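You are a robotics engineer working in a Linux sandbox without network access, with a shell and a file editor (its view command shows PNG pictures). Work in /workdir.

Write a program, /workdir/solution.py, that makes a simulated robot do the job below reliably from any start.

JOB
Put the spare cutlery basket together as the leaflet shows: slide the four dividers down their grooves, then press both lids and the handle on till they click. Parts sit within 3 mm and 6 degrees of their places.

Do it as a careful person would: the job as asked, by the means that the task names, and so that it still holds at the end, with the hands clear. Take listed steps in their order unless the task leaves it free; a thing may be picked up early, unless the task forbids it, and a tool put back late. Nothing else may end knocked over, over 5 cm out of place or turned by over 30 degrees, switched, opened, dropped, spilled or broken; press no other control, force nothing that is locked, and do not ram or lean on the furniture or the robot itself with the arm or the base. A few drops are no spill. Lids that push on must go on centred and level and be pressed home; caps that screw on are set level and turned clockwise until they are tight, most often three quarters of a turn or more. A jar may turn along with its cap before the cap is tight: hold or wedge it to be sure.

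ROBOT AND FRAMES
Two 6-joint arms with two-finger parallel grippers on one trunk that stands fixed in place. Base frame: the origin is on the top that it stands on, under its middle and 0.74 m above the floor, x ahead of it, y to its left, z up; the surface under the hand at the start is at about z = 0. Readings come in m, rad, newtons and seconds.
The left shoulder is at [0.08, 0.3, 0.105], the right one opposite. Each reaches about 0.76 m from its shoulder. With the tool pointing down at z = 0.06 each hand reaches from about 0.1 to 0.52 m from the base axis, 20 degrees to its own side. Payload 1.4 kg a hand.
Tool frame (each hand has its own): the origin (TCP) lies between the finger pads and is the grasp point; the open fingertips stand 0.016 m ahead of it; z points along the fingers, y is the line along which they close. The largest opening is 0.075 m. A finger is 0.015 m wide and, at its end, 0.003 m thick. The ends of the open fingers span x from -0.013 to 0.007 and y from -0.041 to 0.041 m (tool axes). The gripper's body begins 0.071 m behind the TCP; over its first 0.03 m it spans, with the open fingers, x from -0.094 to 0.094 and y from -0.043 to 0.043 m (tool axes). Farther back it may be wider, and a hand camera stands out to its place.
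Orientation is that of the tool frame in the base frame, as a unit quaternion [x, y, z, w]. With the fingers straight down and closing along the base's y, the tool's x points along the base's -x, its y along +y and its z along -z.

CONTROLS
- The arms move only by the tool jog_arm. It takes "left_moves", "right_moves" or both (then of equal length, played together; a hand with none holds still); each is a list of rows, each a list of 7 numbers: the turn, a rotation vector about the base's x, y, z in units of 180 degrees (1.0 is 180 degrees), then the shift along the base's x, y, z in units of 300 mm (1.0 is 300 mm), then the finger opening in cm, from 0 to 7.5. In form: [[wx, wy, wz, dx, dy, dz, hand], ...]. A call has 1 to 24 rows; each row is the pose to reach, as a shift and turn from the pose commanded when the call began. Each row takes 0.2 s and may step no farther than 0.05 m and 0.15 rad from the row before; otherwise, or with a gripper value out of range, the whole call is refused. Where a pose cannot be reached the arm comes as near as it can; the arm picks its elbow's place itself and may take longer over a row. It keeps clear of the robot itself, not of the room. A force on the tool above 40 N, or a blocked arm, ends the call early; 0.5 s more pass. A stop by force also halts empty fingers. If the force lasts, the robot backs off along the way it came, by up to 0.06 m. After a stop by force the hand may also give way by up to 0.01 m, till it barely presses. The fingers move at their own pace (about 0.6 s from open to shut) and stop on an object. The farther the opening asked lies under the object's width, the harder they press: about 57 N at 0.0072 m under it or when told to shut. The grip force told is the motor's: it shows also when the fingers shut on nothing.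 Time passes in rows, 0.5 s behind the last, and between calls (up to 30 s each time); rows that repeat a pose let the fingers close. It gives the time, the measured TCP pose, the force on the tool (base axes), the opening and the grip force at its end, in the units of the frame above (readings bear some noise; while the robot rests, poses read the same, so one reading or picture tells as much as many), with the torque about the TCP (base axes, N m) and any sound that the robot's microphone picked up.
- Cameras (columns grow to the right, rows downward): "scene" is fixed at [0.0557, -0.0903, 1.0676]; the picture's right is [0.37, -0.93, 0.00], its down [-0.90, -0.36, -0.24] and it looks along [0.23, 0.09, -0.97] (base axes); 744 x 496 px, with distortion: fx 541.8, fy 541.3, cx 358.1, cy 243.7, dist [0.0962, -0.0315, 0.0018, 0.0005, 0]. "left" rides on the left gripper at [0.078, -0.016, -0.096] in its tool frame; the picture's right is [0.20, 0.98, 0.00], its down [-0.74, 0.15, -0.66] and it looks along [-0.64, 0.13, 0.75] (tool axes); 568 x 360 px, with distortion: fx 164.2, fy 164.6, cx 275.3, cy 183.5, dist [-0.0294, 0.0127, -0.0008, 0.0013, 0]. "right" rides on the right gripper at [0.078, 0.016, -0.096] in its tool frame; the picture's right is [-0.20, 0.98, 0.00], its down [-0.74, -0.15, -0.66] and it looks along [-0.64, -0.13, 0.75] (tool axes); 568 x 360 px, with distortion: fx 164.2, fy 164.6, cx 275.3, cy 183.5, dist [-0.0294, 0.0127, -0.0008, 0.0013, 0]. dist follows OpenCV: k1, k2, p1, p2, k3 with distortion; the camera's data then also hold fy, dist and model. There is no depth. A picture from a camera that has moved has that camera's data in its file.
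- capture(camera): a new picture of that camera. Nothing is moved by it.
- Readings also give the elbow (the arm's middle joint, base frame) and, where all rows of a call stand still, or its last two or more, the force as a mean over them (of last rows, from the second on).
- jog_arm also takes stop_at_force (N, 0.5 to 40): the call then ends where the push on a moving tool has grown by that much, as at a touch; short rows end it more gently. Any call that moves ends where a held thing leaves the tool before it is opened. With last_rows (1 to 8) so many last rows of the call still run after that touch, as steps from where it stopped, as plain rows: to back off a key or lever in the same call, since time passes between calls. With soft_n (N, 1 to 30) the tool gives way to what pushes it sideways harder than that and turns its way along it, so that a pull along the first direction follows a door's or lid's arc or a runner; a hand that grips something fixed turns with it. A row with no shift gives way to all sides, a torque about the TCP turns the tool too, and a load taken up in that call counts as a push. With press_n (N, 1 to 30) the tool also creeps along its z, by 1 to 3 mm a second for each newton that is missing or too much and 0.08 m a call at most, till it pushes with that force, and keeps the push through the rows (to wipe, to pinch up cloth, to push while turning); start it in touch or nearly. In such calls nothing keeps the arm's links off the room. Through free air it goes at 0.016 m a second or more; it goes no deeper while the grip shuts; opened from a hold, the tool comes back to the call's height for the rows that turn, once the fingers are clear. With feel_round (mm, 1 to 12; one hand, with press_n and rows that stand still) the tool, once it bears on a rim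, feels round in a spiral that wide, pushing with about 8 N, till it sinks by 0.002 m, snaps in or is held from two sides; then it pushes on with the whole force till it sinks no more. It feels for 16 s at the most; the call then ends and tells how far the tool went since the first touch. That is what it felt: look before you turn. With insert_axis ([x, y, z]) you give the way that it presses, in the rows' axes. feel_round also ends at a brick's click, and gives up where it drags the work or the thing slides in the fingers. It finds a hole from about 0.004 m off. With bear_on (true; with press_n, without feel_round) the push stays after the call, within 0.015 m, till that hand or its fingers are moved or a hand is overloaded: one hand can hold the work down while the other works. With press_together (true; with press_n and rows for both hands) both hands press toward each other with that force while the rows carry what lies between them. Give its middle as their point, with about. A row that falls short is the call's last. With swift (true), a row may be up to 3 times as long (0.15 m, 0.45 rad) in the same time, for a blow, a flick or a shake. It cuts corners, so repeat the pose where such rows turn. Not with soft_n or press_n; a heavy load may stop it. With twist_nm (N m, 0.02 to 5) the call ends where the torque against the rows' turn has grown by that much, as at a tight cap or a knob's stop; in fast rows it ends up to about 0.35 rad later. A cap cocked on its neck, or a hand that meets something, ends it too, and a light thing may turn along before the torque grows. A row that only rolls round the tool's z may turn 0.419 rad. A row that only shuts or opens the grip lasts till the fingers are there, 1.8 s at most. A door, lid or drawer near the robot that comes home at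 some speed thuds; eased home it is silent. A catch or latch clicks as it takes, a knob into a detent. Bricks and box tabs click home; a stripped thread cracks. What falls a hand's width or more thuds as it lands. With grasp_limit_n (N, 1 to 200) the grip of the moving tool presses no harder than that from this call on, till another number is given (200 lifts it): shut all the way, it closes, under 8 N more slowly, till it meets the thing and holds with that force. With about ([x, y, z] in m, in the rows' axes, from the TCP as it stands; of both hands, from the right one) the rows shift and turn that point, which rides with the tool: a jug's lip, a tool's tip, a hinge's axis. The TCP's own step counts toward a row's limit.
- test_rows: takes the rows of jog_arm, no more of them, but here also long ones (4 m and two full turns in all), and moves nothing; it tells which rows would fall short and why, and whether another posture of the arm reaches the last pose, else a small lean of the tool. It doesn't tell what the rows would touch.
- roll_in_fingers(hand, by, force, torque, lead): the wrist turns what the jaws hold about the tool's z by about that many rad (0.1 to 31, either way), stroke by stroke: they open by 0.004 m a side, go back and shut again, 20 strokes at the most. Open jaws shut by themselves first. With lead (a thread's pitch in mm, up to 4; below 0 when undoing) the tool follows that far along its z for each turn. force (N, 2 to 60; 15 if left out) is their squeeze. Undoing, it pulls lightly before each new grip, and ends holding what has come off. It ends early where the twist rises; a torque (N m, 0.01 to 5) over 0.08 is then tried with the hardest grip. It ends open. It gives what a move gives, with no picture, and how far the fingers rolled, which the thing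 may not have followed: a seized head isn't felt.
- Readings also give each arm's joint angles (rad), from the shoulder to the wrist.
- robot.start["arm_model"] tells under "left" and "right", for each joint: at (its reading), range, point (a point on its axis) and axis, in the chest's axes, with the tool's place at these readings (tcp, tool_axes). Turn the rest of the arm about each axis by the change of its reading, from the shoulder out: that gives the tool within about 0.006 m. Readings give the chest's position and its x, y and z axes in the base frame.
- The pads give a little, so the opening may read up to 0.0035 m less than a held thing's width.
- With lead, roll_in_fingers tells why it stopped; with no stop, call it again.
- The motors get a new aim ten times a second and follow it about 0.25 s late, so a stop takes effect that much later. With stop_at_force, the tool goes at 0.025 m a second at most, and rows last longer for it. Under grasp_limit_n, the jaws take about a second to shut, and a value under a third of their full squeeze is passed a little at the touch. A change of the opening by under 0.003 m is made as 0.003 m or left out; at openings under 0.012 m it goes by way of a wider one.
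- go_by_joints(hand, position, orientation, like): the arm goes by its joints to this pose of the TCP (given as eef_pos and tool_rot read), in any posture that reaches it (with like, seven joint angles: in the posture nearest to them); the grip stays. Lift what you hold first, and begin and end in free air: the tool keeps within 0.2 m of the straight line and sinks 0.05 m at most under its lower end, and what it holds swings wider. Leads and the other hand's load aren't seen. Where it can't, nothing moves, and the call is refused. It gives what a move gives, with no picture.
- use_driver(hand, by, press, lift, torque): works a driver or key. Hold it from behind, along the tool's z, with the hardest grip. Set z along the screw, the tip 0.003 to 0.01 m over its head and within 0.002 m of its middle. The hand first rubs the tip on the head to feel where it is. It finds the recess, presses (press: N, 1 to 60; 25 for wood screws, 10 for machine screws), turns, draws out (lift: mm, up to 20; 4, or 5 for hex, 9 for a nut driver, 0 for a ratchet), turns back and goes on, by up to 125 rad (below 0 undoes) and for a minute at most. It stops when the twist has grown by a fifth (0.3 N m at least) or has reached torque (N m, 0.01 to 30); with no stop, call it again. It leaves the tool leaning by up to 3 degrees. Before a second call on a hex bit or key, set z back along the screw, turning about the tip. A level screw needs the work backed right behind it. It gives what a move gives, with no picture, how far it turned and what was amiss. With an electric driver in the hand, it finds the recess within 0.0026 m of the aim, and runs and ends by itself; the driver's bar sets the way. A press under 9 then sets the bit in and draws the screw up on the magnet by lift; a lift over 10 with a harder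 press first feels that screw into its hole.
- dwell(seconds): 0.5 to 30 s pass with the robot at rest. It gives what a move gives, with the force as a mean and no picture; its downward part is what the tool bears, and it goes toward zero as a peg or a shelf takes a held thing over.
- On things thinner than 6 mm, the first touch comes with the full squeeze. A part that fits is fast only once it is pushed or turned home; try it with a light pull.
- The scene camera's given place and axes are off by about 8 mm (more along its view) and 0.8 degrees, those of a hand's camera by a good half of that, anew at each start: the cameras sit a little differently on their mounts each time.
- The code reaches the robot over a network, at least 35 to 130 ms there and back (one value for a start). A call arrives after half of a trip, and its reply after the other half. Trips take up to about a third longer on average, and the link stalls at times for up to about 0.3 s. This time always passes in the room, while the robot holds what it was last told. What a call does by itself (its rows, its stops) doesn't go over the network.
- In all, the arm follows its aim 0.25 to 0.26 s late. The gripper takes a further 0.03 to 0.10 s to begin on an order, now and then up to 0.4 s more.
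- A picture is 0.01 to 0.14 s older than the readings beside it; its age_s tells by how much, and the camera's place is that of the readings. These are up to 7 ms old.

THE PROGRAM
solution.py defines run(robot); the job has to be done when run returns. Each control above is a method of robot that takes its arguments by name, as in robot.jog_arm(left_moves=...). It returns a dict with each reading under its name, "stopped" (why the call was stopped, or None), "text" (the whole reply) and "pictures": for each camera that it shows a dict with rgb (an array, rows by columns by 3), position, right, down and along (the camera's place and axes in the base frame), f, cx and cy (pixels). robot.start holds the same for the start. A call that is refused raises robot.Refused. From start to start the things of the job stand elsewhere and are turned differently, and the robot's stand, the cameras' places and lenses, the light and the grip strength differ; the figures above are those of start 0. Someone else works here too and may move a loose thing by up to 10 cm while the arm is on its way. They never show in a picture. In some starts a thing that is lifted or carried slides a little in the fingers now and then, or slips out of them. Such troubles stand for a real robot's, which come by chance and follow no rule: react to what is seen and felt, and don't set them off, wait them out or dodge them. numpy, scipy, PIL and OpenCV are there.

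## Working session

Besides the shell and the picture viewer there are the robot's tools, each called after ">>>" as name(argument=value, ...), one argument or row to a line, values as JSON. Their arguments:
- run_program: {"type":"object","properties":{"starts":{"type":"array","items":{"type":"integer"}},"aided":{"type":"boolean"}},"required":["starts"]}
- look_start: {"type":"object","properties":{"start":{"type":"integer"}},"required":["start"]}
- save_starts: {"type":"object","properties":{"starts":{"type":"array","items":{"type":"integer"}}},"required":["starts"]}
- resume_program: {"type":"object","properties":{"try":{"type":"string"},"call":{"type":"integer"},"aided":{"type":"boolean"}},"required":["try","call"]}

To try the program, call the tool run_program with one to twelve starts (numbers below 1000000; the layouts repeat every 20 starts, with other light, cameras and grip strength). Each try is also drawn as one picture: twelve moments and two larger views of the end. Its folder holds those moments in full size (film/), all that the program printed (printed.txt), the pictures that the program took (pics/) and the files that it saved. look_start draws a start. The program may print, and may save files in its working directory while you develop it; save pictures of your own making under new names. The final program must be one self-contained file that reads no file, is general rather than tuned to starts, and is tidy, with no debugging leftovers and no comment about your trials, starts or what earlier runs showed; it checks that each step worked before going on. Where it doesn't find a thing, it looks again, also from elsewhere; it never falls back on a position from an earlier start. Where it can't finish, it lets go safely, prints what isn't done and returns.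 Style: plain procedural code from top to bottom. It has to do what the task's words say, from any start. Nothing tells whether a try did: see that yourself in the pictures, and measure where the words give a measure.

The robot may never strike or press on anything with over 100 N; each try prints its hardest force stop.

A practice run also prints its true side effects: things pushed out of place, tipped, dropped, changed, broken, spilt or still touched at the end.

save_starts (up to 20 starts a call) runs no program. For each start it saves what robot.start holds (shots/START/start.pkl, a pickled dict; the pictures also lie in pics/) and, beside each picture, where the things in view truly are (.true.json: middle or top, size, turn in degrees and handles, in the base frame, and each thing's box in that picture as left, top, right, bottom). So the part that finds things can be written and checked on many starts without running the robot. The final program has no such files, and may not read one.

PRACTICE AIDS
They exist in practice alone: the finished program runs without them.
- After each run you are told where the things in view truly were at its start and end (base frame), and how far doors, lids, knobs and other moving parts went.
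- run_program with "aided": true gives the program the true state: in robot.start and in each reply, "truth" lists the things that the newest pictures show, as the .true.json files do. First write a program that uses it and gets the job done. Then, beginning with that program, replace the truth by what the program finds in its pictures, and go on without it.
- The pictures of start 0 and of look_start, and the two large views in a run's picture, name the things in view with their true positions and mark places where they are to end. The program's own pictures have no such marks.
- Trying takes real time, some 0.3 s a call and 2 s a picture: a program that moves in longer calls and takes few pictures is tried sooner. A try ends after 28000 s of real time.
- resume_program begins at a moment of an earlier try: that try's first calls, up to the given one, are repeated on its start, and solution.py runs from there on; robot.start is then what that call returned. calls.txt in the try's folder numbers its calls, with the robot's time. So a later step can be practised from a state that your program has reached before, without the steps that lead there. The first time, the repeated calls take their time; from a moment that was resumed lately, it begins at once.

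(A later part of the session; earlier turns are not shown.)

View /workdir/v/a.png

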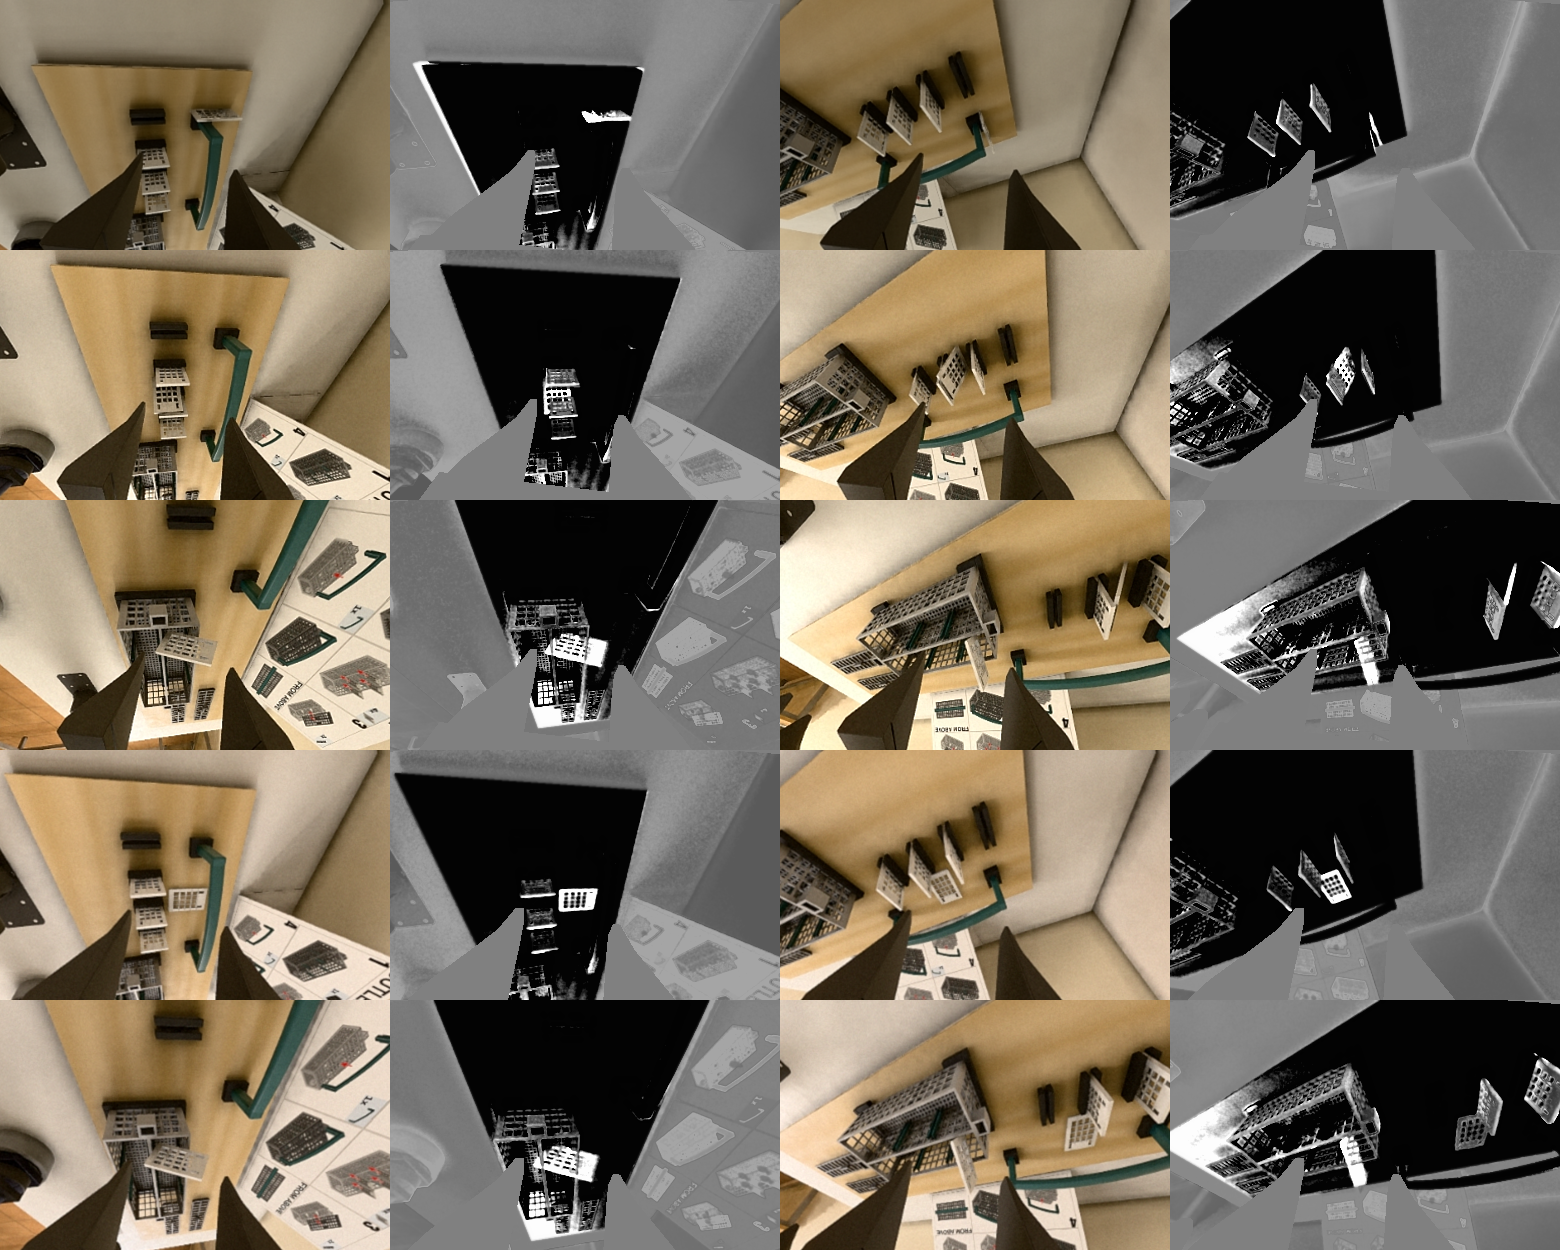

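```bash
cd /workdir && ls && cat build.sh && wc -l src/* src_016/*
```

```text
F1.pkl
F2.pkl
F3.pkl
T0.pkl
T1.pkl
T2.pkl
T3.pkl
T4.pkl
T5.pkl
T6.pkl
T7.pkl
basin.py
body.py
build.sh
camutil.py
dev.py
devlib.py
drops.pkl
fing0.py
fing1.py
fing2.py
fing3.py
fing4.py
fit0.py
fit1.py
fit2.py
fit3.py
fitp.py
fr.py
inhand.py
kin.py
log.txt
mkdrops.py
mkset.py
models.py
o2.txt
o3.txt
ov.py
ov2.py
pairs.pkl
pfit.py
pics
pnp0.py
prof.py
reach.py
rect1.py
rect2.py
runs
set1.pkl
sh2.py
sheet.py
shots
solution.py
src
src_012
src_016
start0
t1.py
t10.py
t11.py
t12.py
t13.py
t2.py
t3.py
t4.py
t5.py
t6.py
t7.py
t8.py
t9.py
tint.py
tmount.py
toff.py
v
vis.py
w1.pkl
zoom.py
#!/bin/sh
cd /workdir/src && cat a_shapes.py b_see.py c_belief.py d_move.py "$@" > ../solution.py
   185 src/a_shapes.py
   358 src/b_see.py
   317 src/c_belief.py
   153 src/d_move.py
    79 src/e_exp.py
   395 src/e_job.py
    26 src/y_drop.py
    54 src/z_dev.py
   175 src_016/a_shapes.py
   268 src_016/b_see.py
   320 src_016/c_belief.py
   130 src_016/d_move.py
    79 src_016/e_exp.py
   279 src_016/e_job.py
    27 src_016/y_drop.py
    54 src_016/z_dev.py
  2899 total
```

```bash
cd /workdir && cat src/a_shapes.py src/b_see.py
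```

```text
import cv2
import numpy as np
from scipy.spatial.transform import Rotation

np.seterr(divide="ignore", invalid="ignore")
RANDOM = np.random.default_rng(0)
MM, DEG = 0.001, np.pi / 180
HANDS = ("left", "right")


# ---------------------------------------------------------------- poses

def pose(p=(0, 0, 0), rot=None):
    T = np.eye(4)
    T[:3, 3] = p
    if rot is not None:
        T[:3, :3] = rot
    return T


def turn(w):
    return Rotation.from_rotvec(w).as_matrix()


def rotvec(R):
    return Rotation.from_matrix(R).as_rotvec()


def at(x=0, y=0, z=0, yaw=0, pitch=0, roll=0):
    """A pose from millimetres and degrees about z, y and x."""
    return pose(np.array([x, y, z]) * MM, Rotation.from_euler("ZYX", [yaw, pitch, roll], degrees=True).as_matrix())


def inv(T):
    return pose(-T[:3, :3].T @ T[:3, 3], T[:3, :3].T)


def nudge(T, d):
    """T shifted by d[:3] and turned by d[3:], both in its own axes."""
    return T @ pose(d[:3], turn(d[3:]))


def offset(A, B):
    """The nudge that takes pose A to pose B."""
    D = inv(A) @ B
    return np.r_[D[:3, 3], rotvec(D[:3, :3])]


def apply(T, X):
    return np.asarray(X, float) @ T[:3, :3].T + T[:3, 3]


def adjoint(T):
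    R = T[:3, :3]
    return np.block([[R, np.cross(T[:3, 3], R.T).T], [np.zeros((3, 3)), R]])


def spread(shift, angle):
    """The covariance of a nudge, from deviations in millimetres and degrees."""
    return np.diag(np.r_[np.broadcast_to(shift, 3) * MM, np.broadcast_to(angle, 3) * DEG] ** 2)


# ---------------------------------------------------------------- the shapes of the kit (mm)

GREY, TEAL, BLACK, WOOD, WHITE, SLATE, GREEN, FLOOR, SHADE, INNER, SHADOW = range(1, 12)
COLOURS = np.float32([(190, 175, 160), (130, 121, 115), (22, 36, 28), (28, 20, 10), (200, 165, 115),
                      (215, 203, 193), (105, 100, 98), (47, 72, 65), (115, 110, 108), (30, 24, 20), (105, 98, 92),
                      (85, 68, 35)])


def box(stuff, x, y, z, holes=None, cuts=()):
    """A block. holes: (axis, edges, edges) of a lattice through it; cuts: (normal, point) of bevels."""
    lo, hi = np.sort(np.array([x, y, z], float), axis=1).T * MM
    corners = np.array([[(lo, hi)[(n >> k) & 1][k] for k in range(3)] for n in range(8)])
    if holes:
        holes = (holes[0], np.float32(holes[1]) * MM, np.float32(holes[2]) * MM)
    cuts = [(np.array(n) / np.linalg.norm(n), np.array(p) * MM) for n, p in cuts]
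    return dict(stuff=stuff, lo=lo, hi=hi, corners=corners, holes=holes, cuts=cuts)


def taper(stuff, z, one, other):
    """A block that goes from one rectangle (x0, x1, y0, y1) at z[0] to another at z[1]."""
    both, cuts = np.array([one, other], float), []
    for k in range(4):
        normal, point = np.zeros(3), np.array([0, 0, z[0]], float)
        normal[k // 2], normal[2], point[k // 2] = 1, (one[k] - other[k]) / (z[1] - z[0]), one[k]
        cuts.append((normal if k % 2 else -normal, point))
    return box(stuff, (both[:, 0].min(), both[:, 1].max()), (both[:, 2].min(), both[:, 3].max()), z, cuts=cuts)


def lattice(first, last, count, bar):
    """Edges of `count` holes between two limits, parted by bars."""
    lines = np.linspace(first, last, count + 1)
    return np.r_[first, np.ravel(lines[1:-1, None] + [-bar / 2, bar / 2]), last]


def shell_shape():
    rows, columns = lattice(12, 82, 4, 2.1), lattice(-97, 97, 15, 2)
    blocks = [box(INNER, (-2, 2), (-102, 102), (0, 90), (0, columns, lattice(9, 85, 4, 2.1))),
              box(FLOOR, (-53, 53), (-102, 102), (3.8, 4),
                  (2, lattice(-54.1, 54.1, 15, 3.05), lattice(-103.4, 103.4, 29, 3.05))),
              box(SHADE, (-53, 53), (-102, 102), (0, 3.7))]
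    for s in (-1, 1):
        blocks += [box(GREY, (s * 56, s * 53), (-105, 105), (0, 90), (0, columns, rows)),
                   box(GREY, (-53, 53), (s * 105, s * 102), (0, 90), (1, lattice(-45, 45, 7, 2), rows)),
                   box(GREY, (-11.5, 11.5), (s * 105, s * 122), (63.6, 90),
                       (2, [-8.35, 8.35], sorted([s * 108.2, s * 118.8])))]
        blocks += [box(TEAL, x, (y + e * 2.5, y + e * 5.6), (4, 82), cuts=[((0, -e * 6, 2.1), (0, y + e * 2.5, 76))])
                   for x in ((s * 2, s * 7), (s * 48, s * 53)) for y in (-36, 36) for e in (-1, 1)]
    return blocks


def board_shape():
    blocks = []
    for s in (-1, 1):
        blocks.append(box(BLACK, (-64.4, 64.4), (s * 105.5, s * 113.4), (0, 13.8)))
        blocks += [box(BLACK, (e * 56.5, e * 64.4), (s * 75.3, s * 105.5), (0, 13.8)) for e in (-1, 1)]
        blocks += [box(BLACK, (22.4, 77.6), (y + s * 2.3, y + s * 9.4), (0, 21.6)) for y in (200, 255, 310, 365)]
        blocks.append(box(BLACK, (127.1, 162.9), (240 + s * 99.3, 240 + s * 127.5), (0, 15.5)))
    return blocks + [box(WOOD, (-90, 230), (-430, 430), (-22, 0))]


def divider_shape():
    return [box(WHITE, (-24.9, 24.9), (-2, 2), (0, 78), (1, lattice(-18.6, 18.6, 4, 1.55), lattice(8.4, 71.5, 5, 1.6))),
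            box(WHITE, (-14.1, 14.1), (-2.05, 2.05), (60.6, 71.5))]


def lid_shape():
    blocks = [box(SLATE, (-27.3, 27.3), (-103.7, 103.7), (7, 11.5),
                  (2, lattice(-22.95, 22.95, 2, 4.15), lattice(-100.5, 100.5, 13, 3.65))),
              box(SLATE, (-3, 3), (-15.3, 15.3), (11.5, 24.5))]
    for y in (-96.7, 96.7):
        plug = np.array([-24.4, 24.4, y - 4.1, y + 4.1])
        blocks += [box(SLATE, plug[:2], plug[2:], (1.6, 7)), taper(SLATE, (0, 1.6), plug + [1.6, -1.6, 1.6, -1.6], plug)]
    return blocks


def handle_shape():
    blocks = [box(GREEN, (-x, x), (y - half, y + half), z,
                  cuts=[((a, 1.01 * b, 0), (a * (x - 1.9), y + b * half, 0)) for a in (-1, 1) for b in (-1, 1)])
              for y in (-113.5, 113.5) for x, half, z in ((8.1, 5.4, (0, 23)), (9, 6.1, (23, 88.7)))]
    ys = np.linspace(-113.5, 113.5, 11)
    zs = 101.6 - 12.4 * (ys / 113.5) ** 2
    for y0, y1, z0, z1 in zip(ys, ys[1:], zs, zs[1:]):
        up = np.array([0, z0 - z1, y1 - y0]) / np.hypot(z0 - z1, y1 - y0)
        blocks.append(box(GREEN, (-9.1, 9.1), (y0, y1), (min(z0, z1) - 12, max(z0, z1) + 1),
                          cuts=[(s * up + [0.97 * a, 0, 0], (6.7 * a, y0, z0 - 11 * (s < 0)))
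                                for s in (1, -1) for a in (0, -1, 1)]))
    return blocks


# A finger from its tip back: z, its edge towards the camera, its far edge and its thickness.
FINGER = np.array([(15, 7.3, -3.9, 2.65), (0, 8.3, -17, 4.4), (-13, 8.4, -25.1, 6.7), (-32, 9.6, -38.9, 13.2),
                   (-50, 8.9, -43.2, 21.5), (-64, 10, -45, 24)])


def hand_shape(opening):
    blocks = [box(BLACK, (-45, 12), (-62, 62), (-200, -62)), box(BLACK, (12, 100), (-30, 30), (-125, -78))]
    for s in (-1, 1):
        cuts = [(far, near, *sorted([s * opening / 2, s * (opening / 2 + thick)])) for z, near, far, thick in FINGER]
        blocks += [taper(BLACK, FINGER[k:k + 2, 0], cuts[k], cuts[k + 1]) for k in range(len(FINGER) - 1)]
    return blocks


def hand_points(opening):
    """Points all over a hand, for telling what it would touch."""
    z = np.linspace(-64, 15, 33)
    near, far, thick = (np.interp(z, FINGER[::-1, 0], FINGER[::-1, k]) for k in (1, 2, 3))
    fingers = [np.c_[far + a * (near - far), s * (opening / 2 + b * thick), z] * MM
               for a in np.linspace(0, 1, 6) for b in (0, 0.5, 1) for s in (-1, 1)]
    body = [np.stack(np.meshgrid(*np.linspace(lo, hi, 7).T), -1).reshape(-1, 3) * MM
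            for lo, hi in (((-40, -45, -200), (40, 45, -70)), ((40, -28, -125), (98, 28, -78)))]
    return np.vstack(fingers + body)


DIVIDERS = ["divider 1", "divider 2", "divider 3", "divider 4"]
LIDS = ["lid 1", "lid 2"]
PARTS = DIVIDERS + LIDS + ["handle"]
SHAPES = {"shell": shell_shape(), "board": board_shape(), "handle": handle_shape(),
          **dict.fromkeys(DIVIDERS, divider_shape()), **dict.fromkeys(LIDS, lid_shape())}
LID_SHADOW = [box(SHADOW, (-25.5, 25.5), (-102, 102), (0.7, 0.8))]
# Where the kit's board keeps the parts, seen from the middle of the shell's foot.
STORED = dict(zip(PARTS, [at(50, y) for y in (365, 310, 255, 200)] + [at(35, -280), at(125, -280), at(145, 240)]))
SEATS = dict(zip(PARTS, [at(x, y, 4) for y in (36, -36) for x in (27.5, -27.5)]
                 + [at(-27.5, 0, 83.4), at(27.5, 0, 83.4), at(0, 0, 68)]))

# ---------------------------------------------------------------- drawing the shapes and matching them to a picture

TILE = 14
EDGES = np.array([(n, n | k) for n in range(8) for k in (1, 2, 4) if not n & k])


def pixel_span(corners, u, v):
    """Rows and columns of the ray grid that a block (corners in camera axes) may cover."""
    near = 0.01
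    if corners[:, 2].max() <= near:
        return None
    if corners[:, 2].min() < near:
        a, b = corners[EDGES[:, 0]], corners[EDGES[:, 1]]
        cross = (a[:, 2] < near) != (b[:, 2] < near)
        a, b = a[cross], b[cross]
        corners = np.vstack([corners[corners[:, 2] >= near],
                             a + (b - a) * ((near - a[:, 2]) / (b[:, 2] - a[:, 2]))[:, None]])
    x, y = corners[:, 0] / corners[:, 2], corners[:, 1] / corners[:, 2]
    x0, x1 = np.searchsorted(u, [x.min(), x.max()])
    y0, y1 = np.searchsorted(v, [y.min(), y.max()])
    return (slice(y0, y1), slice(x0, x1)) if x1 > x0 and y1 > y0 else None


def render(u, v, bodies):
    """Ray-casts bodies [(blocks, pose in the camera)]: kind of face, depth and body number for each ray."""
    depth = np.full((len(v), len(u)), 9, np.float32)
    label = np.zeros(depth.shape, np.uint8)
    owner = np.full(depth.shape, -1, np.int8)
    for number, (blocks, T) in enumerate(bodies):
        R = np.float32(T[:3, :3].T)
        eye = np.float32(-R @ T[:3, 3])
        for b in blocks:
            span = pixel_span(apply(T, b["corners"]), u, v)
            if span is None:
                continue
            ray = [R[k, 0] * u[None, span[1]] + (R[k, 1] * v[span[0], None] + R[k, 2] + np.float32(1e-7))
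                   for k in range(3)]
            ends = [(np.float32(b["lo"][k] - eye[k]) / ray[k], np.float32(b["hi"][k] - eye[k]) / ray[k])
                    for k in range(3)]
            enter = [np.minimum(*e) for e in ends]
            t = np.maximum(np.maximum(enter[0], enter[1]), enter[2])
            leave = np.minimum(np.minimum(np.maximum(*ends[0]), np.maximum(*ends[1])), np.maximum(*ends[2]))
            hit = (t < leave) & (t > 0) & (t < depth[span])
            if not hit.any():
                continue
            t, leave, ray = t[hit], leave[hit], np.array([r[hit] for r in ray])
            axis = np.where(t == enter[1][hit], 1, 2 * (t == enter[2][hit]))
            if b["holes"]:
                inside, walls = axis == b["holes"][0], []
                across = [k for k in range(3) if k != b["holes"][0]]
                for k, edges in zip(across, b["holes"][1:]):
                    cell = np.searchsorted(edges, eye[k] + t * ray[k])
                    inside &= cell % 2 == 1
                    walls.append((edges.take(cell - (ray[k] < 0), mode="clip") - eye[k]) / ray[k])
                t = np.where(inside, np.minimum(*walls), t)
                axis = np.where(inside, np.where(walls[0] < walls[1], *across), axis)
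            face = 2 * axis + (np.take_along_axis(ray, axis[None], 0)[0] < 0)
            for normal, point in b["cuts"]:
                slope = np.float32(normal) @ ray
                cut = np.float32(normal @ (point - eye)) / slope
                main = np.argmax(np.abs(normal))
                face = np.where((slope < 0) & (cut > t), 2 * main + (normal[main] > 0), face)
                t = np.where(slope < 0, np.maximum(t, cut), t)
                leave = np.where(slope > 0, np.minimum(leave, cut), leave)
            seen = (t < leave) & (t < depth[span][hit])
            hit[hit] = seen
            depth[span][hit] = t[seen]
            label[span][hit] = 6 * b["stuff"] + face[seen]
            owner[span][hit] = number
    return label, depth, owner


def straighten(pic):
    """A picture as an ideal pinhole view, with the camera's pose as the robot reads it."""
    K = np.array([[pic["f"], 0, pic["cx"]], [0, pic.get("fy", pic["f"]), pic["cy"]], [0, 0, 1.0]])
    size = pic["rgb"].shape[1::-1]
    mx, my = cv2.initUndistortRectifyMap(K, np.array(pic.get("dist", np.zeros(5)), float), None, K, size, cv2.CV_32F)
    image = cv2.remap(np.float32(pic["rgb"]), mx, my, cv2.INTER_CUBIC, borderMode=cv2.BORDER_REPLICATE)
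    valid = (mx > 0) & (my > 0) & (mx < size[0] - 1) & (my < size[1] - 1)
    axes = Rotation.from_matrix(np.array([pic["right"], pic["down"], pic["along"]]).T).as_matrix()
    return dict(image=np.clip(image, 0, 255), valid=valid, K=K, read=pose(pic["position"], axes))


def project(view, X):
    """Pixels of points given in the camera's axes."""
    return X[..., :2] / np.maximum(X[..., 2:], 1e-3) * np.diag(view["K"])[:2] + view["K"][:2, 2]


def ray_grid(view, window=None, shrink=1, fine=1):
    """Ray slopes for a window (left, top, columns, rows) of shrunken pixels, `fine` rays across each."""
    window = window or (0, 0, *view["valid"].shape[::-1])
    K = view["K"]
    return [np.float32((window[k] - 0.5 + (np.arange(window[k + 2] * fine) + 0.5) * shrink / fine - K[k, 2]) / K[k, k])
            for k in (0, 1)]


def window_round(view, bodies, shrink):
    """The part of the picture, in whole tiles of shrunken pixels, that holds the bodies."""
    u, v = ray_grid(view)
    spans = [s for blocks, T in bodies for b in blocks if (s := pixel_span(apply(T, b["corners"]), u, v))]
    if not spans:
        return None
    out, step = [], TILE * shrink
    for k, size in ((1, len(u)), (0, len(v))):
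        lo = max(0, min(s[k].start for s in spans) - 4 * shrink)
        hi = min(size, max(s[k].stop for s in spans) + 4 * shrink)
        count = min(-(-(hi - lo) // step), size // step)
        out.append((min(lo, size - count * step), count * TILE))
    return out[0][0], out[1][0], out[0][1], out[1][1]


def shrunk(image, window, shrink):
    x0, y0, w, h = window
    return cv2.resize(np.float32(image[y0:y0 + h * shrink, x0:x0 + w * shrink]), (w, h), interpolation=cv2.INTER_AREA)


def coverage(view, window, shrink, bodies):
    """How much of each pixel each kind of face covers; the kinds; each pixel's point and body."""
    fine, size = max(2, shrink), window[2:]
    label, depth, owner = render(*ray_grid(view, window, shrink, fine), bodies)
    kinds = np.nonzero(np.bincount(label.ravel()))[0]
    cover = np.stack([cv2.resize(cv2.compare(label, int(n), cv2.CMP_EQ), size, interpolation=cv2.INTER_AREA)
                      for n in kinds], -1)
    cover = cv2.GaussianBlur(np.float32(cover) / 255, (0, 0), 0.85).reshape(cover.shape)
    # An edge moves with the nearer of the two surfaces that meet at it; the bare board yields to what is on it.
    key = np.float32(np.floor(depth * 1e4) * 32 + owner + 1 + 2 ** 20 * (label // 6 == WOOD))
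    key = cv2.erode(key, np.ones((2 * fine + 1, 2 * fine + 1), np.uint8))[fine // 2::fine, fine // 2::fine] % 2 ** 20
    u, v = ray_grid(view, window, shrink)
    rays = np.stack(np.broadcast_arrays(u[None], v[:, None], np.float32(1)), -1)
    return cover, kinds, rays * np.maximum(key // 32 * 1e-4, 0.01)[..., None], np.int8(key % 32 - 1)


def tiles(a):
    h, w = a.shape[0] // TILE, a.shape[1] // TILE
    return a.reshape(h, TILE, w, TILE, -1).swapaxes(1, 2).reshape(h * w, TILE * TILE, -1)


def slopes(a):
    return [tiles(cv2.Sobel(a, -1, *d, ksize=1, scale=0.5).reshape(a.shape)) for d in ((1, 0), (0, 1))]


def compare(view, bodies, wanted, shrink):
    """Compares a picture with the drawn bodies, each tile having its own colours for the kinds of face.
    For each wanted body in sight: the normal equations of its nudge, how well its edges agree, their amount."""
    window = window_round(view, [bodies[n] for n in wanted], shrink)
    if window is None:
        return {}
    image = cv2.GaussianBlur(shrunk(view["image"], window, shrink), (0, 0), 0.5 if shrink == 1 else 0.8)
    cover, kinds, points, owner = coverage(view, window, shrink, bodies)
    valid = (shrunk(view["valid"], window, shrink) > 0.9)
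    edgy = tiles((cover.max(2) < 0.9) & valid)
    busy = (edgy & np.isin(tiles(owner), wanted)).sum((1, 2)) > 6
    if not busy.any():
        return {}
    real, steps = [s[busy] for s in slopes(image)], [s[busy] for s in slopes(cover)]
    valid, image, points, owner, cover = (tiles(a)[busy] for a in (valid, image, points, owner, cover))
    edgy, cover, image = edgy[busy], cover * valid, image * valid
    gram, moment = cover.swapaxes(1, 2) @ cover, cover.swapaxes(1, 2) @ image
    eye = np.eye(len(kinds), dtype=np.float32)
    usual = np.linalg.solve(gram.sum(0) + eye, moment.sum(0) + COLOURS[kinds // 6])
    stiff = 0.3 if shrink == 1 else 2.0
    solver = np.linalg.inv(gram + stiff * eye)
    colours = solver @ (moment + stiff * usual)
    rest = image - cover @ colours
    square = (rest ** 2).mean(2, keepdims=True)
    weight = valid / np.sqrt(square.sum(1, keepdims=True) / valid.sum(1, keepdims=True) + 6 + square / 3)
    drawn = [s @ colours for s in steps]
    found = {}
    for n in wanted:
        mine = (owner == n) & valid
        amount = (mine & edgy).sum((1, 2))
        t = amount > 6
        if not t.any():
            continue
        T, X, mine = np.float32(bodies[n][1]), points[t], mine[t]
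        moves = np.stack([np.broadcast_to(T[:3, k], X.shape) for k in range(3)]
                         + [np.cross(T[:3, k], X - T[:3, 3]) for k in range(3)], -1)
        z = X[..., 2:, None]
        flow = (moves[..., :2, :] - X[..., :2, None] / z * moves[..., 2:, :]) / z * np.float32(view["K"][0, 0] / shrink)
        jac = -sum((drawn[k][t] * mine)[..., None] * flow[..., k:k + 1, :] for k in (0, 1))
        flat = jac.reshape(len(jac), TILE * TILE, -1)
        jac = (flat - cover[t] @ (solver[t] @ (cover[t].swapaxes(1, 2) @ flat))).reshape(jac.shape)
        jac = np.float64((jac * weight[t][..., None]).reshape(-1, 6))
        both, one, other = (sum((a[t] * b[t] * mine).sum((1, 2)) for a, b in zip(p, q))
                            for p, q in ((real, drawn), (real, real), (drawn, drawn)))
        agreement = np.average(both / np.sqrt(one * other + 1e-3), weights=amount[t])
        found[n] = jac.T @ jac, jac.T @ (rest[t] * weight[t]).ravel(), agreement, amount.sum() * shrink
    return found


def tint(rgb):
    """Brightness and two hues; a change of light shifts each of them alike all over."""
    return np.log(rgb + 20) @ np.float32([[0.33, 1.5, -2], [0.33, 0, 4], [0.33, -1.5, -2]])


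def hunt(view, bodies, wanted, cov, shrink, tries=400):
    """Tries random nudges of the first wanted body, the others riding along. Gives the best one and its score."""
    window = window_round(view, [bodies[n] for n in wanted], shrink)
    if window is None:
        return np.zeros(6), -1
    cover, kinds, points, owner = coverage(view, window, shrink, bodies)
    expected = tint(cover @ COLOURS[kinds // 6])
    # Sample the wanted bodies and the ground just round them, leaving out the bare board.
    mine = np.isin(owner, wanted) & (cover[..., kinds // 6 != WOOD].sum(2) > 0.3)
    ring = cv2.dilate(np.uint8(mine), np.ones((5, 5), np.uint8)) > 0
    nearest = cv2.erode(np.where(mine, points[..., 2], 9), np.ones((5, 5), np.uint8))
    points = points * np.where(mine, 1, nearest / points[..., 2])[..., None]
    pick = np.flatnonzero(ring & (shrunk(view["valid"], window, shrink) > 0.5))
    if len(pick) < 30:
        return np.zeros(6), -1
    pick = RANDOM.permutation(pick)[:500]
    T = bodies[wanted[0]][1]
    X, expected = apply(inv(T), points.reshape(-1, 3)[pick]), expected.reshape(-1, 3)[pick]
    seen = np.dstack([tint(cv2.GaussianBlur(view["image"], (0, 0), 0.8 * shrink)), np.float32(view["valid"])])
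    root = np.linalg.cholesky(cov + 1e-12 * np.eye(6))
    draws = RANDOM.normal(size=(3 * tries, 6))
    draws[0] = 0
    for _ in range(8):
        d = draws @ root.T
        moved = X @ (T[:3, :3] @ turn(d[:, 3:])).swapaxes(1, 2) + apply(T, d[:, :3])[:, None]
        got = cv2.remap(seen, np.float32(project(view, moved)), None, cv2.INTER_LINEAR)
        use = np.float32(got[..., 3:] > 0.99)
        count = use.sum(1, keepdims=True) + 1e-3
        a, b = ((c - (c * use).sum(1, keepdims=True) / count) * use for c in (got[..., :3], expected))
        score = 2 * (a * b).sum((1, 2)) / ((a * a + b * b).sum((1, 2)) + 1e-3)
        score = score * np.minimum(1, count.ravel() / (0.7 * len(pick))) - 0.002 * (draws ** 2).sum(1)
        order = np.argsort(-score)[:25]
        best, top = draws[order], score[order[0]]
        a, b, c = (best[RANDOM.integers(len(best), size=tries)] for _ in range(3))
        draws = np.vstack([best, a + 0.5 * (b - c) + 0.03 * RANDOM.normal(size=(tries, 6))])
    return root @ best[0], top


def likeness(view, bodies, stuff):
    """How much more each pixel looks like this stuff than like the bodies that ought to be there."""
    cover, kinds, _, _ = coverage(view, (0, 0, *view["valid"].shape[::-1]), 1, bodies)
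    image = cv2.GaussianBlur(view["image"], (0, 0), 0.5)
    drawn, A, seen = cover[..., kinds > 0].sum(2), cover[view["valid"]], image[view["valid"]]
    light = np.median((seen / (A @ COLOURS[kinds // 6]))[drawn[view["valid"]] > 0.9], axis=0)
    weight = np.ones(len(A), np.float32)
    for _ in range(3):
        colours = np.linalg.solve((A.T * weight) @ A + 5 * np.eye(len(kinds)),
                                  (A.T * weight) @ seen + 5 * light * COLOURS[kinds // 6])
        weight = 1 / (1 + ((seen - A @ colours) ** 2).mean(1) / 150)
    odd, own = tint(image) - tint(np.maximum(cover @ colours, 0)), tint(image) - tint(light * COLOURS[stuff])
    own[..., 0] -= np.clip(own[..., 0], -0.45, 0.2)
    like = np.linalg.norm(odd * [0.8, 1, 1], axis=2) - np.linalg.norm(own, axis=2) - 0.08
    return np.float32(np.clip(like, -0.25, 0.25) * view["valid"] * (0.3 + 0.7 * drawn))


def scatter(blocks, count=400):
    """Random points within a shape, and the area that each stands for when seen along x, y and z."""
    sizes = np.array([b["hi"] - b["lo"] for b in blocks])
    faces, points, areas = sizes.prod(1) / sizes.min(1), [], []
    for b, size, share in zip(blocks, sizes, faces / faces.sum()):
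        X = RANDOM.uniform(b["lo"], b["hi"], (int(count * share) + 1, 3))
        keep = np.all([np.ones(len(X))] + [(X - point) @ normal < 0 for normal, point in b["cuts"]], axis=0)
        if b["holes"]:
            across = np.delete(X, b["holes"][0], 1).T
            keep &= np.any([np.searchsorted(edges, x) % 2 == 0 for edges, x in zip(b["holes"][1:], across)], axis=0)
        points.append(X[keep])
        areas.append(np.tile(size.prod() / size / len(X), (keep.sum(), 1)))
    return np.float32(np.vstack(points)), np.float32(np.vstack(areas))


def covered(view, like, X, areas, R, p):
    """How much of what looks like it a shape covers, in each of many poses."""
    R, p = np.float32(view["camera"][:3, :3].T @ R), np.float32(apply(inv(view["camera"]), p))[:, None]
    P = X @ R.swapaxes(1, 2) + p
    pixel = np.float32(project(view, P))
    area = np.abs(p @ R)[:, 0] @ areas.T / np.maximum(P[..., 2], 0.05) ** 3 * view["K"][0, 0] ** 2
    # Points that fall on the same patch of the picture share it.
    patch = np.int64(np.clip(pixel, 0, 999) // 6) @ [1, 200] + 40000 * np.arange(len(R))[:, None]
    same = np.unique(patch, return_inverse=True)[1].reshape(patch.shape)
    area *= np.minimum(1, 36 / np.bincount(same.ravel(), area.ravel())[same])
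    return (cv2.remap(like, pixel, None, cv2.INTER_LINEAR) * area).sum(1)


def scatter_poses(view, X, count):
    """Random poses, half of them level, that put some point of a shape on a pixel that looks like it."""
    weights = np.maximum(cv2.GaussianBlur(view["like"], (0, 0), 1) - 0.08, 1e-6).ravel()
    row, column = np.unravel_index(RANDOM.choice(weights.size, count, p=weights / weights.sum()), view["like"].shape)
    (u, v), eye = ray_grid(view), view["camera"][:3, 3]
    rays = np.c_[u[column], v[row], np.ones(count)] @ view["camera"][:3, :3].T
    p = eye + rays * ((RANDOM.uniform(0, 0.12, count) - eye[2]) / np.minimum(rays[:, 2], -0.1))[:, None]
    R = turn(RANDOM.normal(size=(count, 3)) * 2)
    R[::2] = turn(RANDOM.uniform(-np.pi, np.pi, (count // 2, 1)) * [0, 0, 1]) @ turn(
        np.diag([np.pi / 2, np.pi / 2, 0])[RANDOM.integers(3, size=count // 2)])
    return R, p - (R @ X[RANDOM.integers(len(X), size=count), :, None])[..., 0]


def silhouettes(views, blocks, heights):
    """Poses in which a shape rests on the map of heights and covers most of what looks like it, the best first."""
    def score(R, p):
        P = np.float32(X @ R.swapaxes(1, 2) + p[:, None])
        under = cv2.remap(heights, P[..., :2] * np.float32([500, -500]) + 300, None, cv2.INTER_NEAREST)
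        faults = (P[..., 2] - under).min(1) - 3 * MM, (np.minimum(under, 0) - P[..., 2]).max(1) - 2 * MM, p[:, 2] - 0.135
        return sum(covered(*pair, X, areas, R, p) for pair in zip(views, blurred)) - 2e5 * np.maximum(faults, 0).sum(0)

    X, areas = scatter(blocks)
    middle = X.mean(0)
    X = X - middle
    radii = np.linalg.norm(np.cross(np.eye(3)[:, None], X), axis=2).mean(1)
    R, p = (np.concatenate(a) for a in zip(*[scatter_poses(view, X, 6000) for view in views]))
    for blur, keep, rounds, step in ((3, 600, 36, 6), (2, 150, 75, 3), (1, 60, 120, 1.8), (0, 30, 150, 0.9), (0, 8, 0, 0)):
        blurred = [cv2.GaussianBlur(cv2.dilate(cv2.GaussianBlur(view["like"], (0, 0), 0.7), None, iterations=blur),
                                    (0, 0), 0.5 + blur) for view in views]
        R, p = np.concatenate([R, R * [-1, 1, -1]]), np.concatenate([p, p])
        scores = score(R, p)
        order = np.argsort(-scores)
        cells = np.round(np.c_[p / 0.02, 1.5 * R[..., 2], 1.5 * np.abs(R[..., 0])])[order]
        order = order[np.sort(np.unique(np.int8(cells), axis=0, return_index=True)[1])[:keep]]
        R, p, scores = R[order], p[order], scores[order]
        for _ in range(rounds):
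            d = RANDOM.normal(size=(len(R), 7)) * step * MM * (RANDOM.random((len(R), 7)) < 0.4)
            new_R, new_p = R @ turn(d[:, :3] / radii), p + d[:, 3:6] + 10 * d[:, 6:] * (p - views[-1]["camera"][:3, 3])
            new = score(new_R, new_p)
            better = new > scores
            R[better], p[better], scores[better] = new_R[better], new_p[better], new[better]
    print('   scores', scores.round()) #DEV
    return [pose(point - rot @ middle, rot) for rot, point in zip(R, p)]


def find_mount(views, nominal):
    """The camera's true pose on its hand, from the outlines of the dark open fingers."""
    def outline(X, view, opening):
        """Pixels along the outlines, and the directions that lead off the fingers."""
        ends, steps = [], np.linspace(0.1, 0.9, 5)[:, None, None]
        z, near, far, thick = FINGER[:5].T
        for s in (-1, 1):
            outer, inner = np.c_[near, s * (opening / 2 + thick), z], np.c_[far, np.full(5, s * opening / 2), z]
            ends += [(outer[k], outer[k + 1], (0, s, 0)) for k in range(4)]
            ends += [(inner[k], inner[k + 1], (0, -s, 0)) for k in range(4)]
            ends.append((outer[0], (near[0], s * opening / 2, z[0]), (0, 0, 1)))
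        a, b, out = np.array(ends).swapaxes(0, 1)
        a, b, out = (project(view, apply(inv(X), p * MM)) for p in (a, b, a + out))
        normal = (b - a)[:, ::-1] * [1, -1] / np.linalg.norm(b - a, axis=1)[:, None]
        normal *= np.sign((normal * (out - a)).sum(1))[:, None]
        return (a + steps * (b - a)).reshape(-1, 2), np.tile(normal, (len(steps), 1))

    prior, d = np.linalg.inv(spread((4, 4, 7), 0.3)), np.zeros(6)
    for reach in (24, 24, 16, 12, 8, 6, 4, 3, 2, 2):
        H, g = prior.copy(), -prior @ d
        for view, opening in views:
            pixel, normal = outline(nudge(nominal, d), view, opening)
            along = np.arange(-reach - 1, reach + 1.1, 0.25)
            profile = cv2.remap(cv2.GaussianBlur(view["image"].mean(2), (0, 0), 0.5),
                                np.float32(pixel[:, None] + normal[:, None] * along[:, None]), None, cv2.INTER_LINEAR)
            rise = (profile[:, 8:] - profile[:, :-8]) * (profile[:, :-8] < 90)
            miss = along[4:-4][rise.argmax(1)]
            jac = np.array([((outline(nudge(nominal, d + e), view, opening)[0] - pixel) * normal).sum(1) / 1e-4
                            for e in np.eye(6) * 1e-4]).T
            weight = (rise.max(1) > 20) * (pixel[:, 1] < 262) / (0.2 + (reach / 8) ** 2) / (1 + (5 * miss / reach) ** 2)
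            H, g = H + jac.T @ (jac * weight[:, None]), g + jac.T @ (miss * weight)
        d += np.linalg.solve(H, g)
    return nudge(nominal, d)
```

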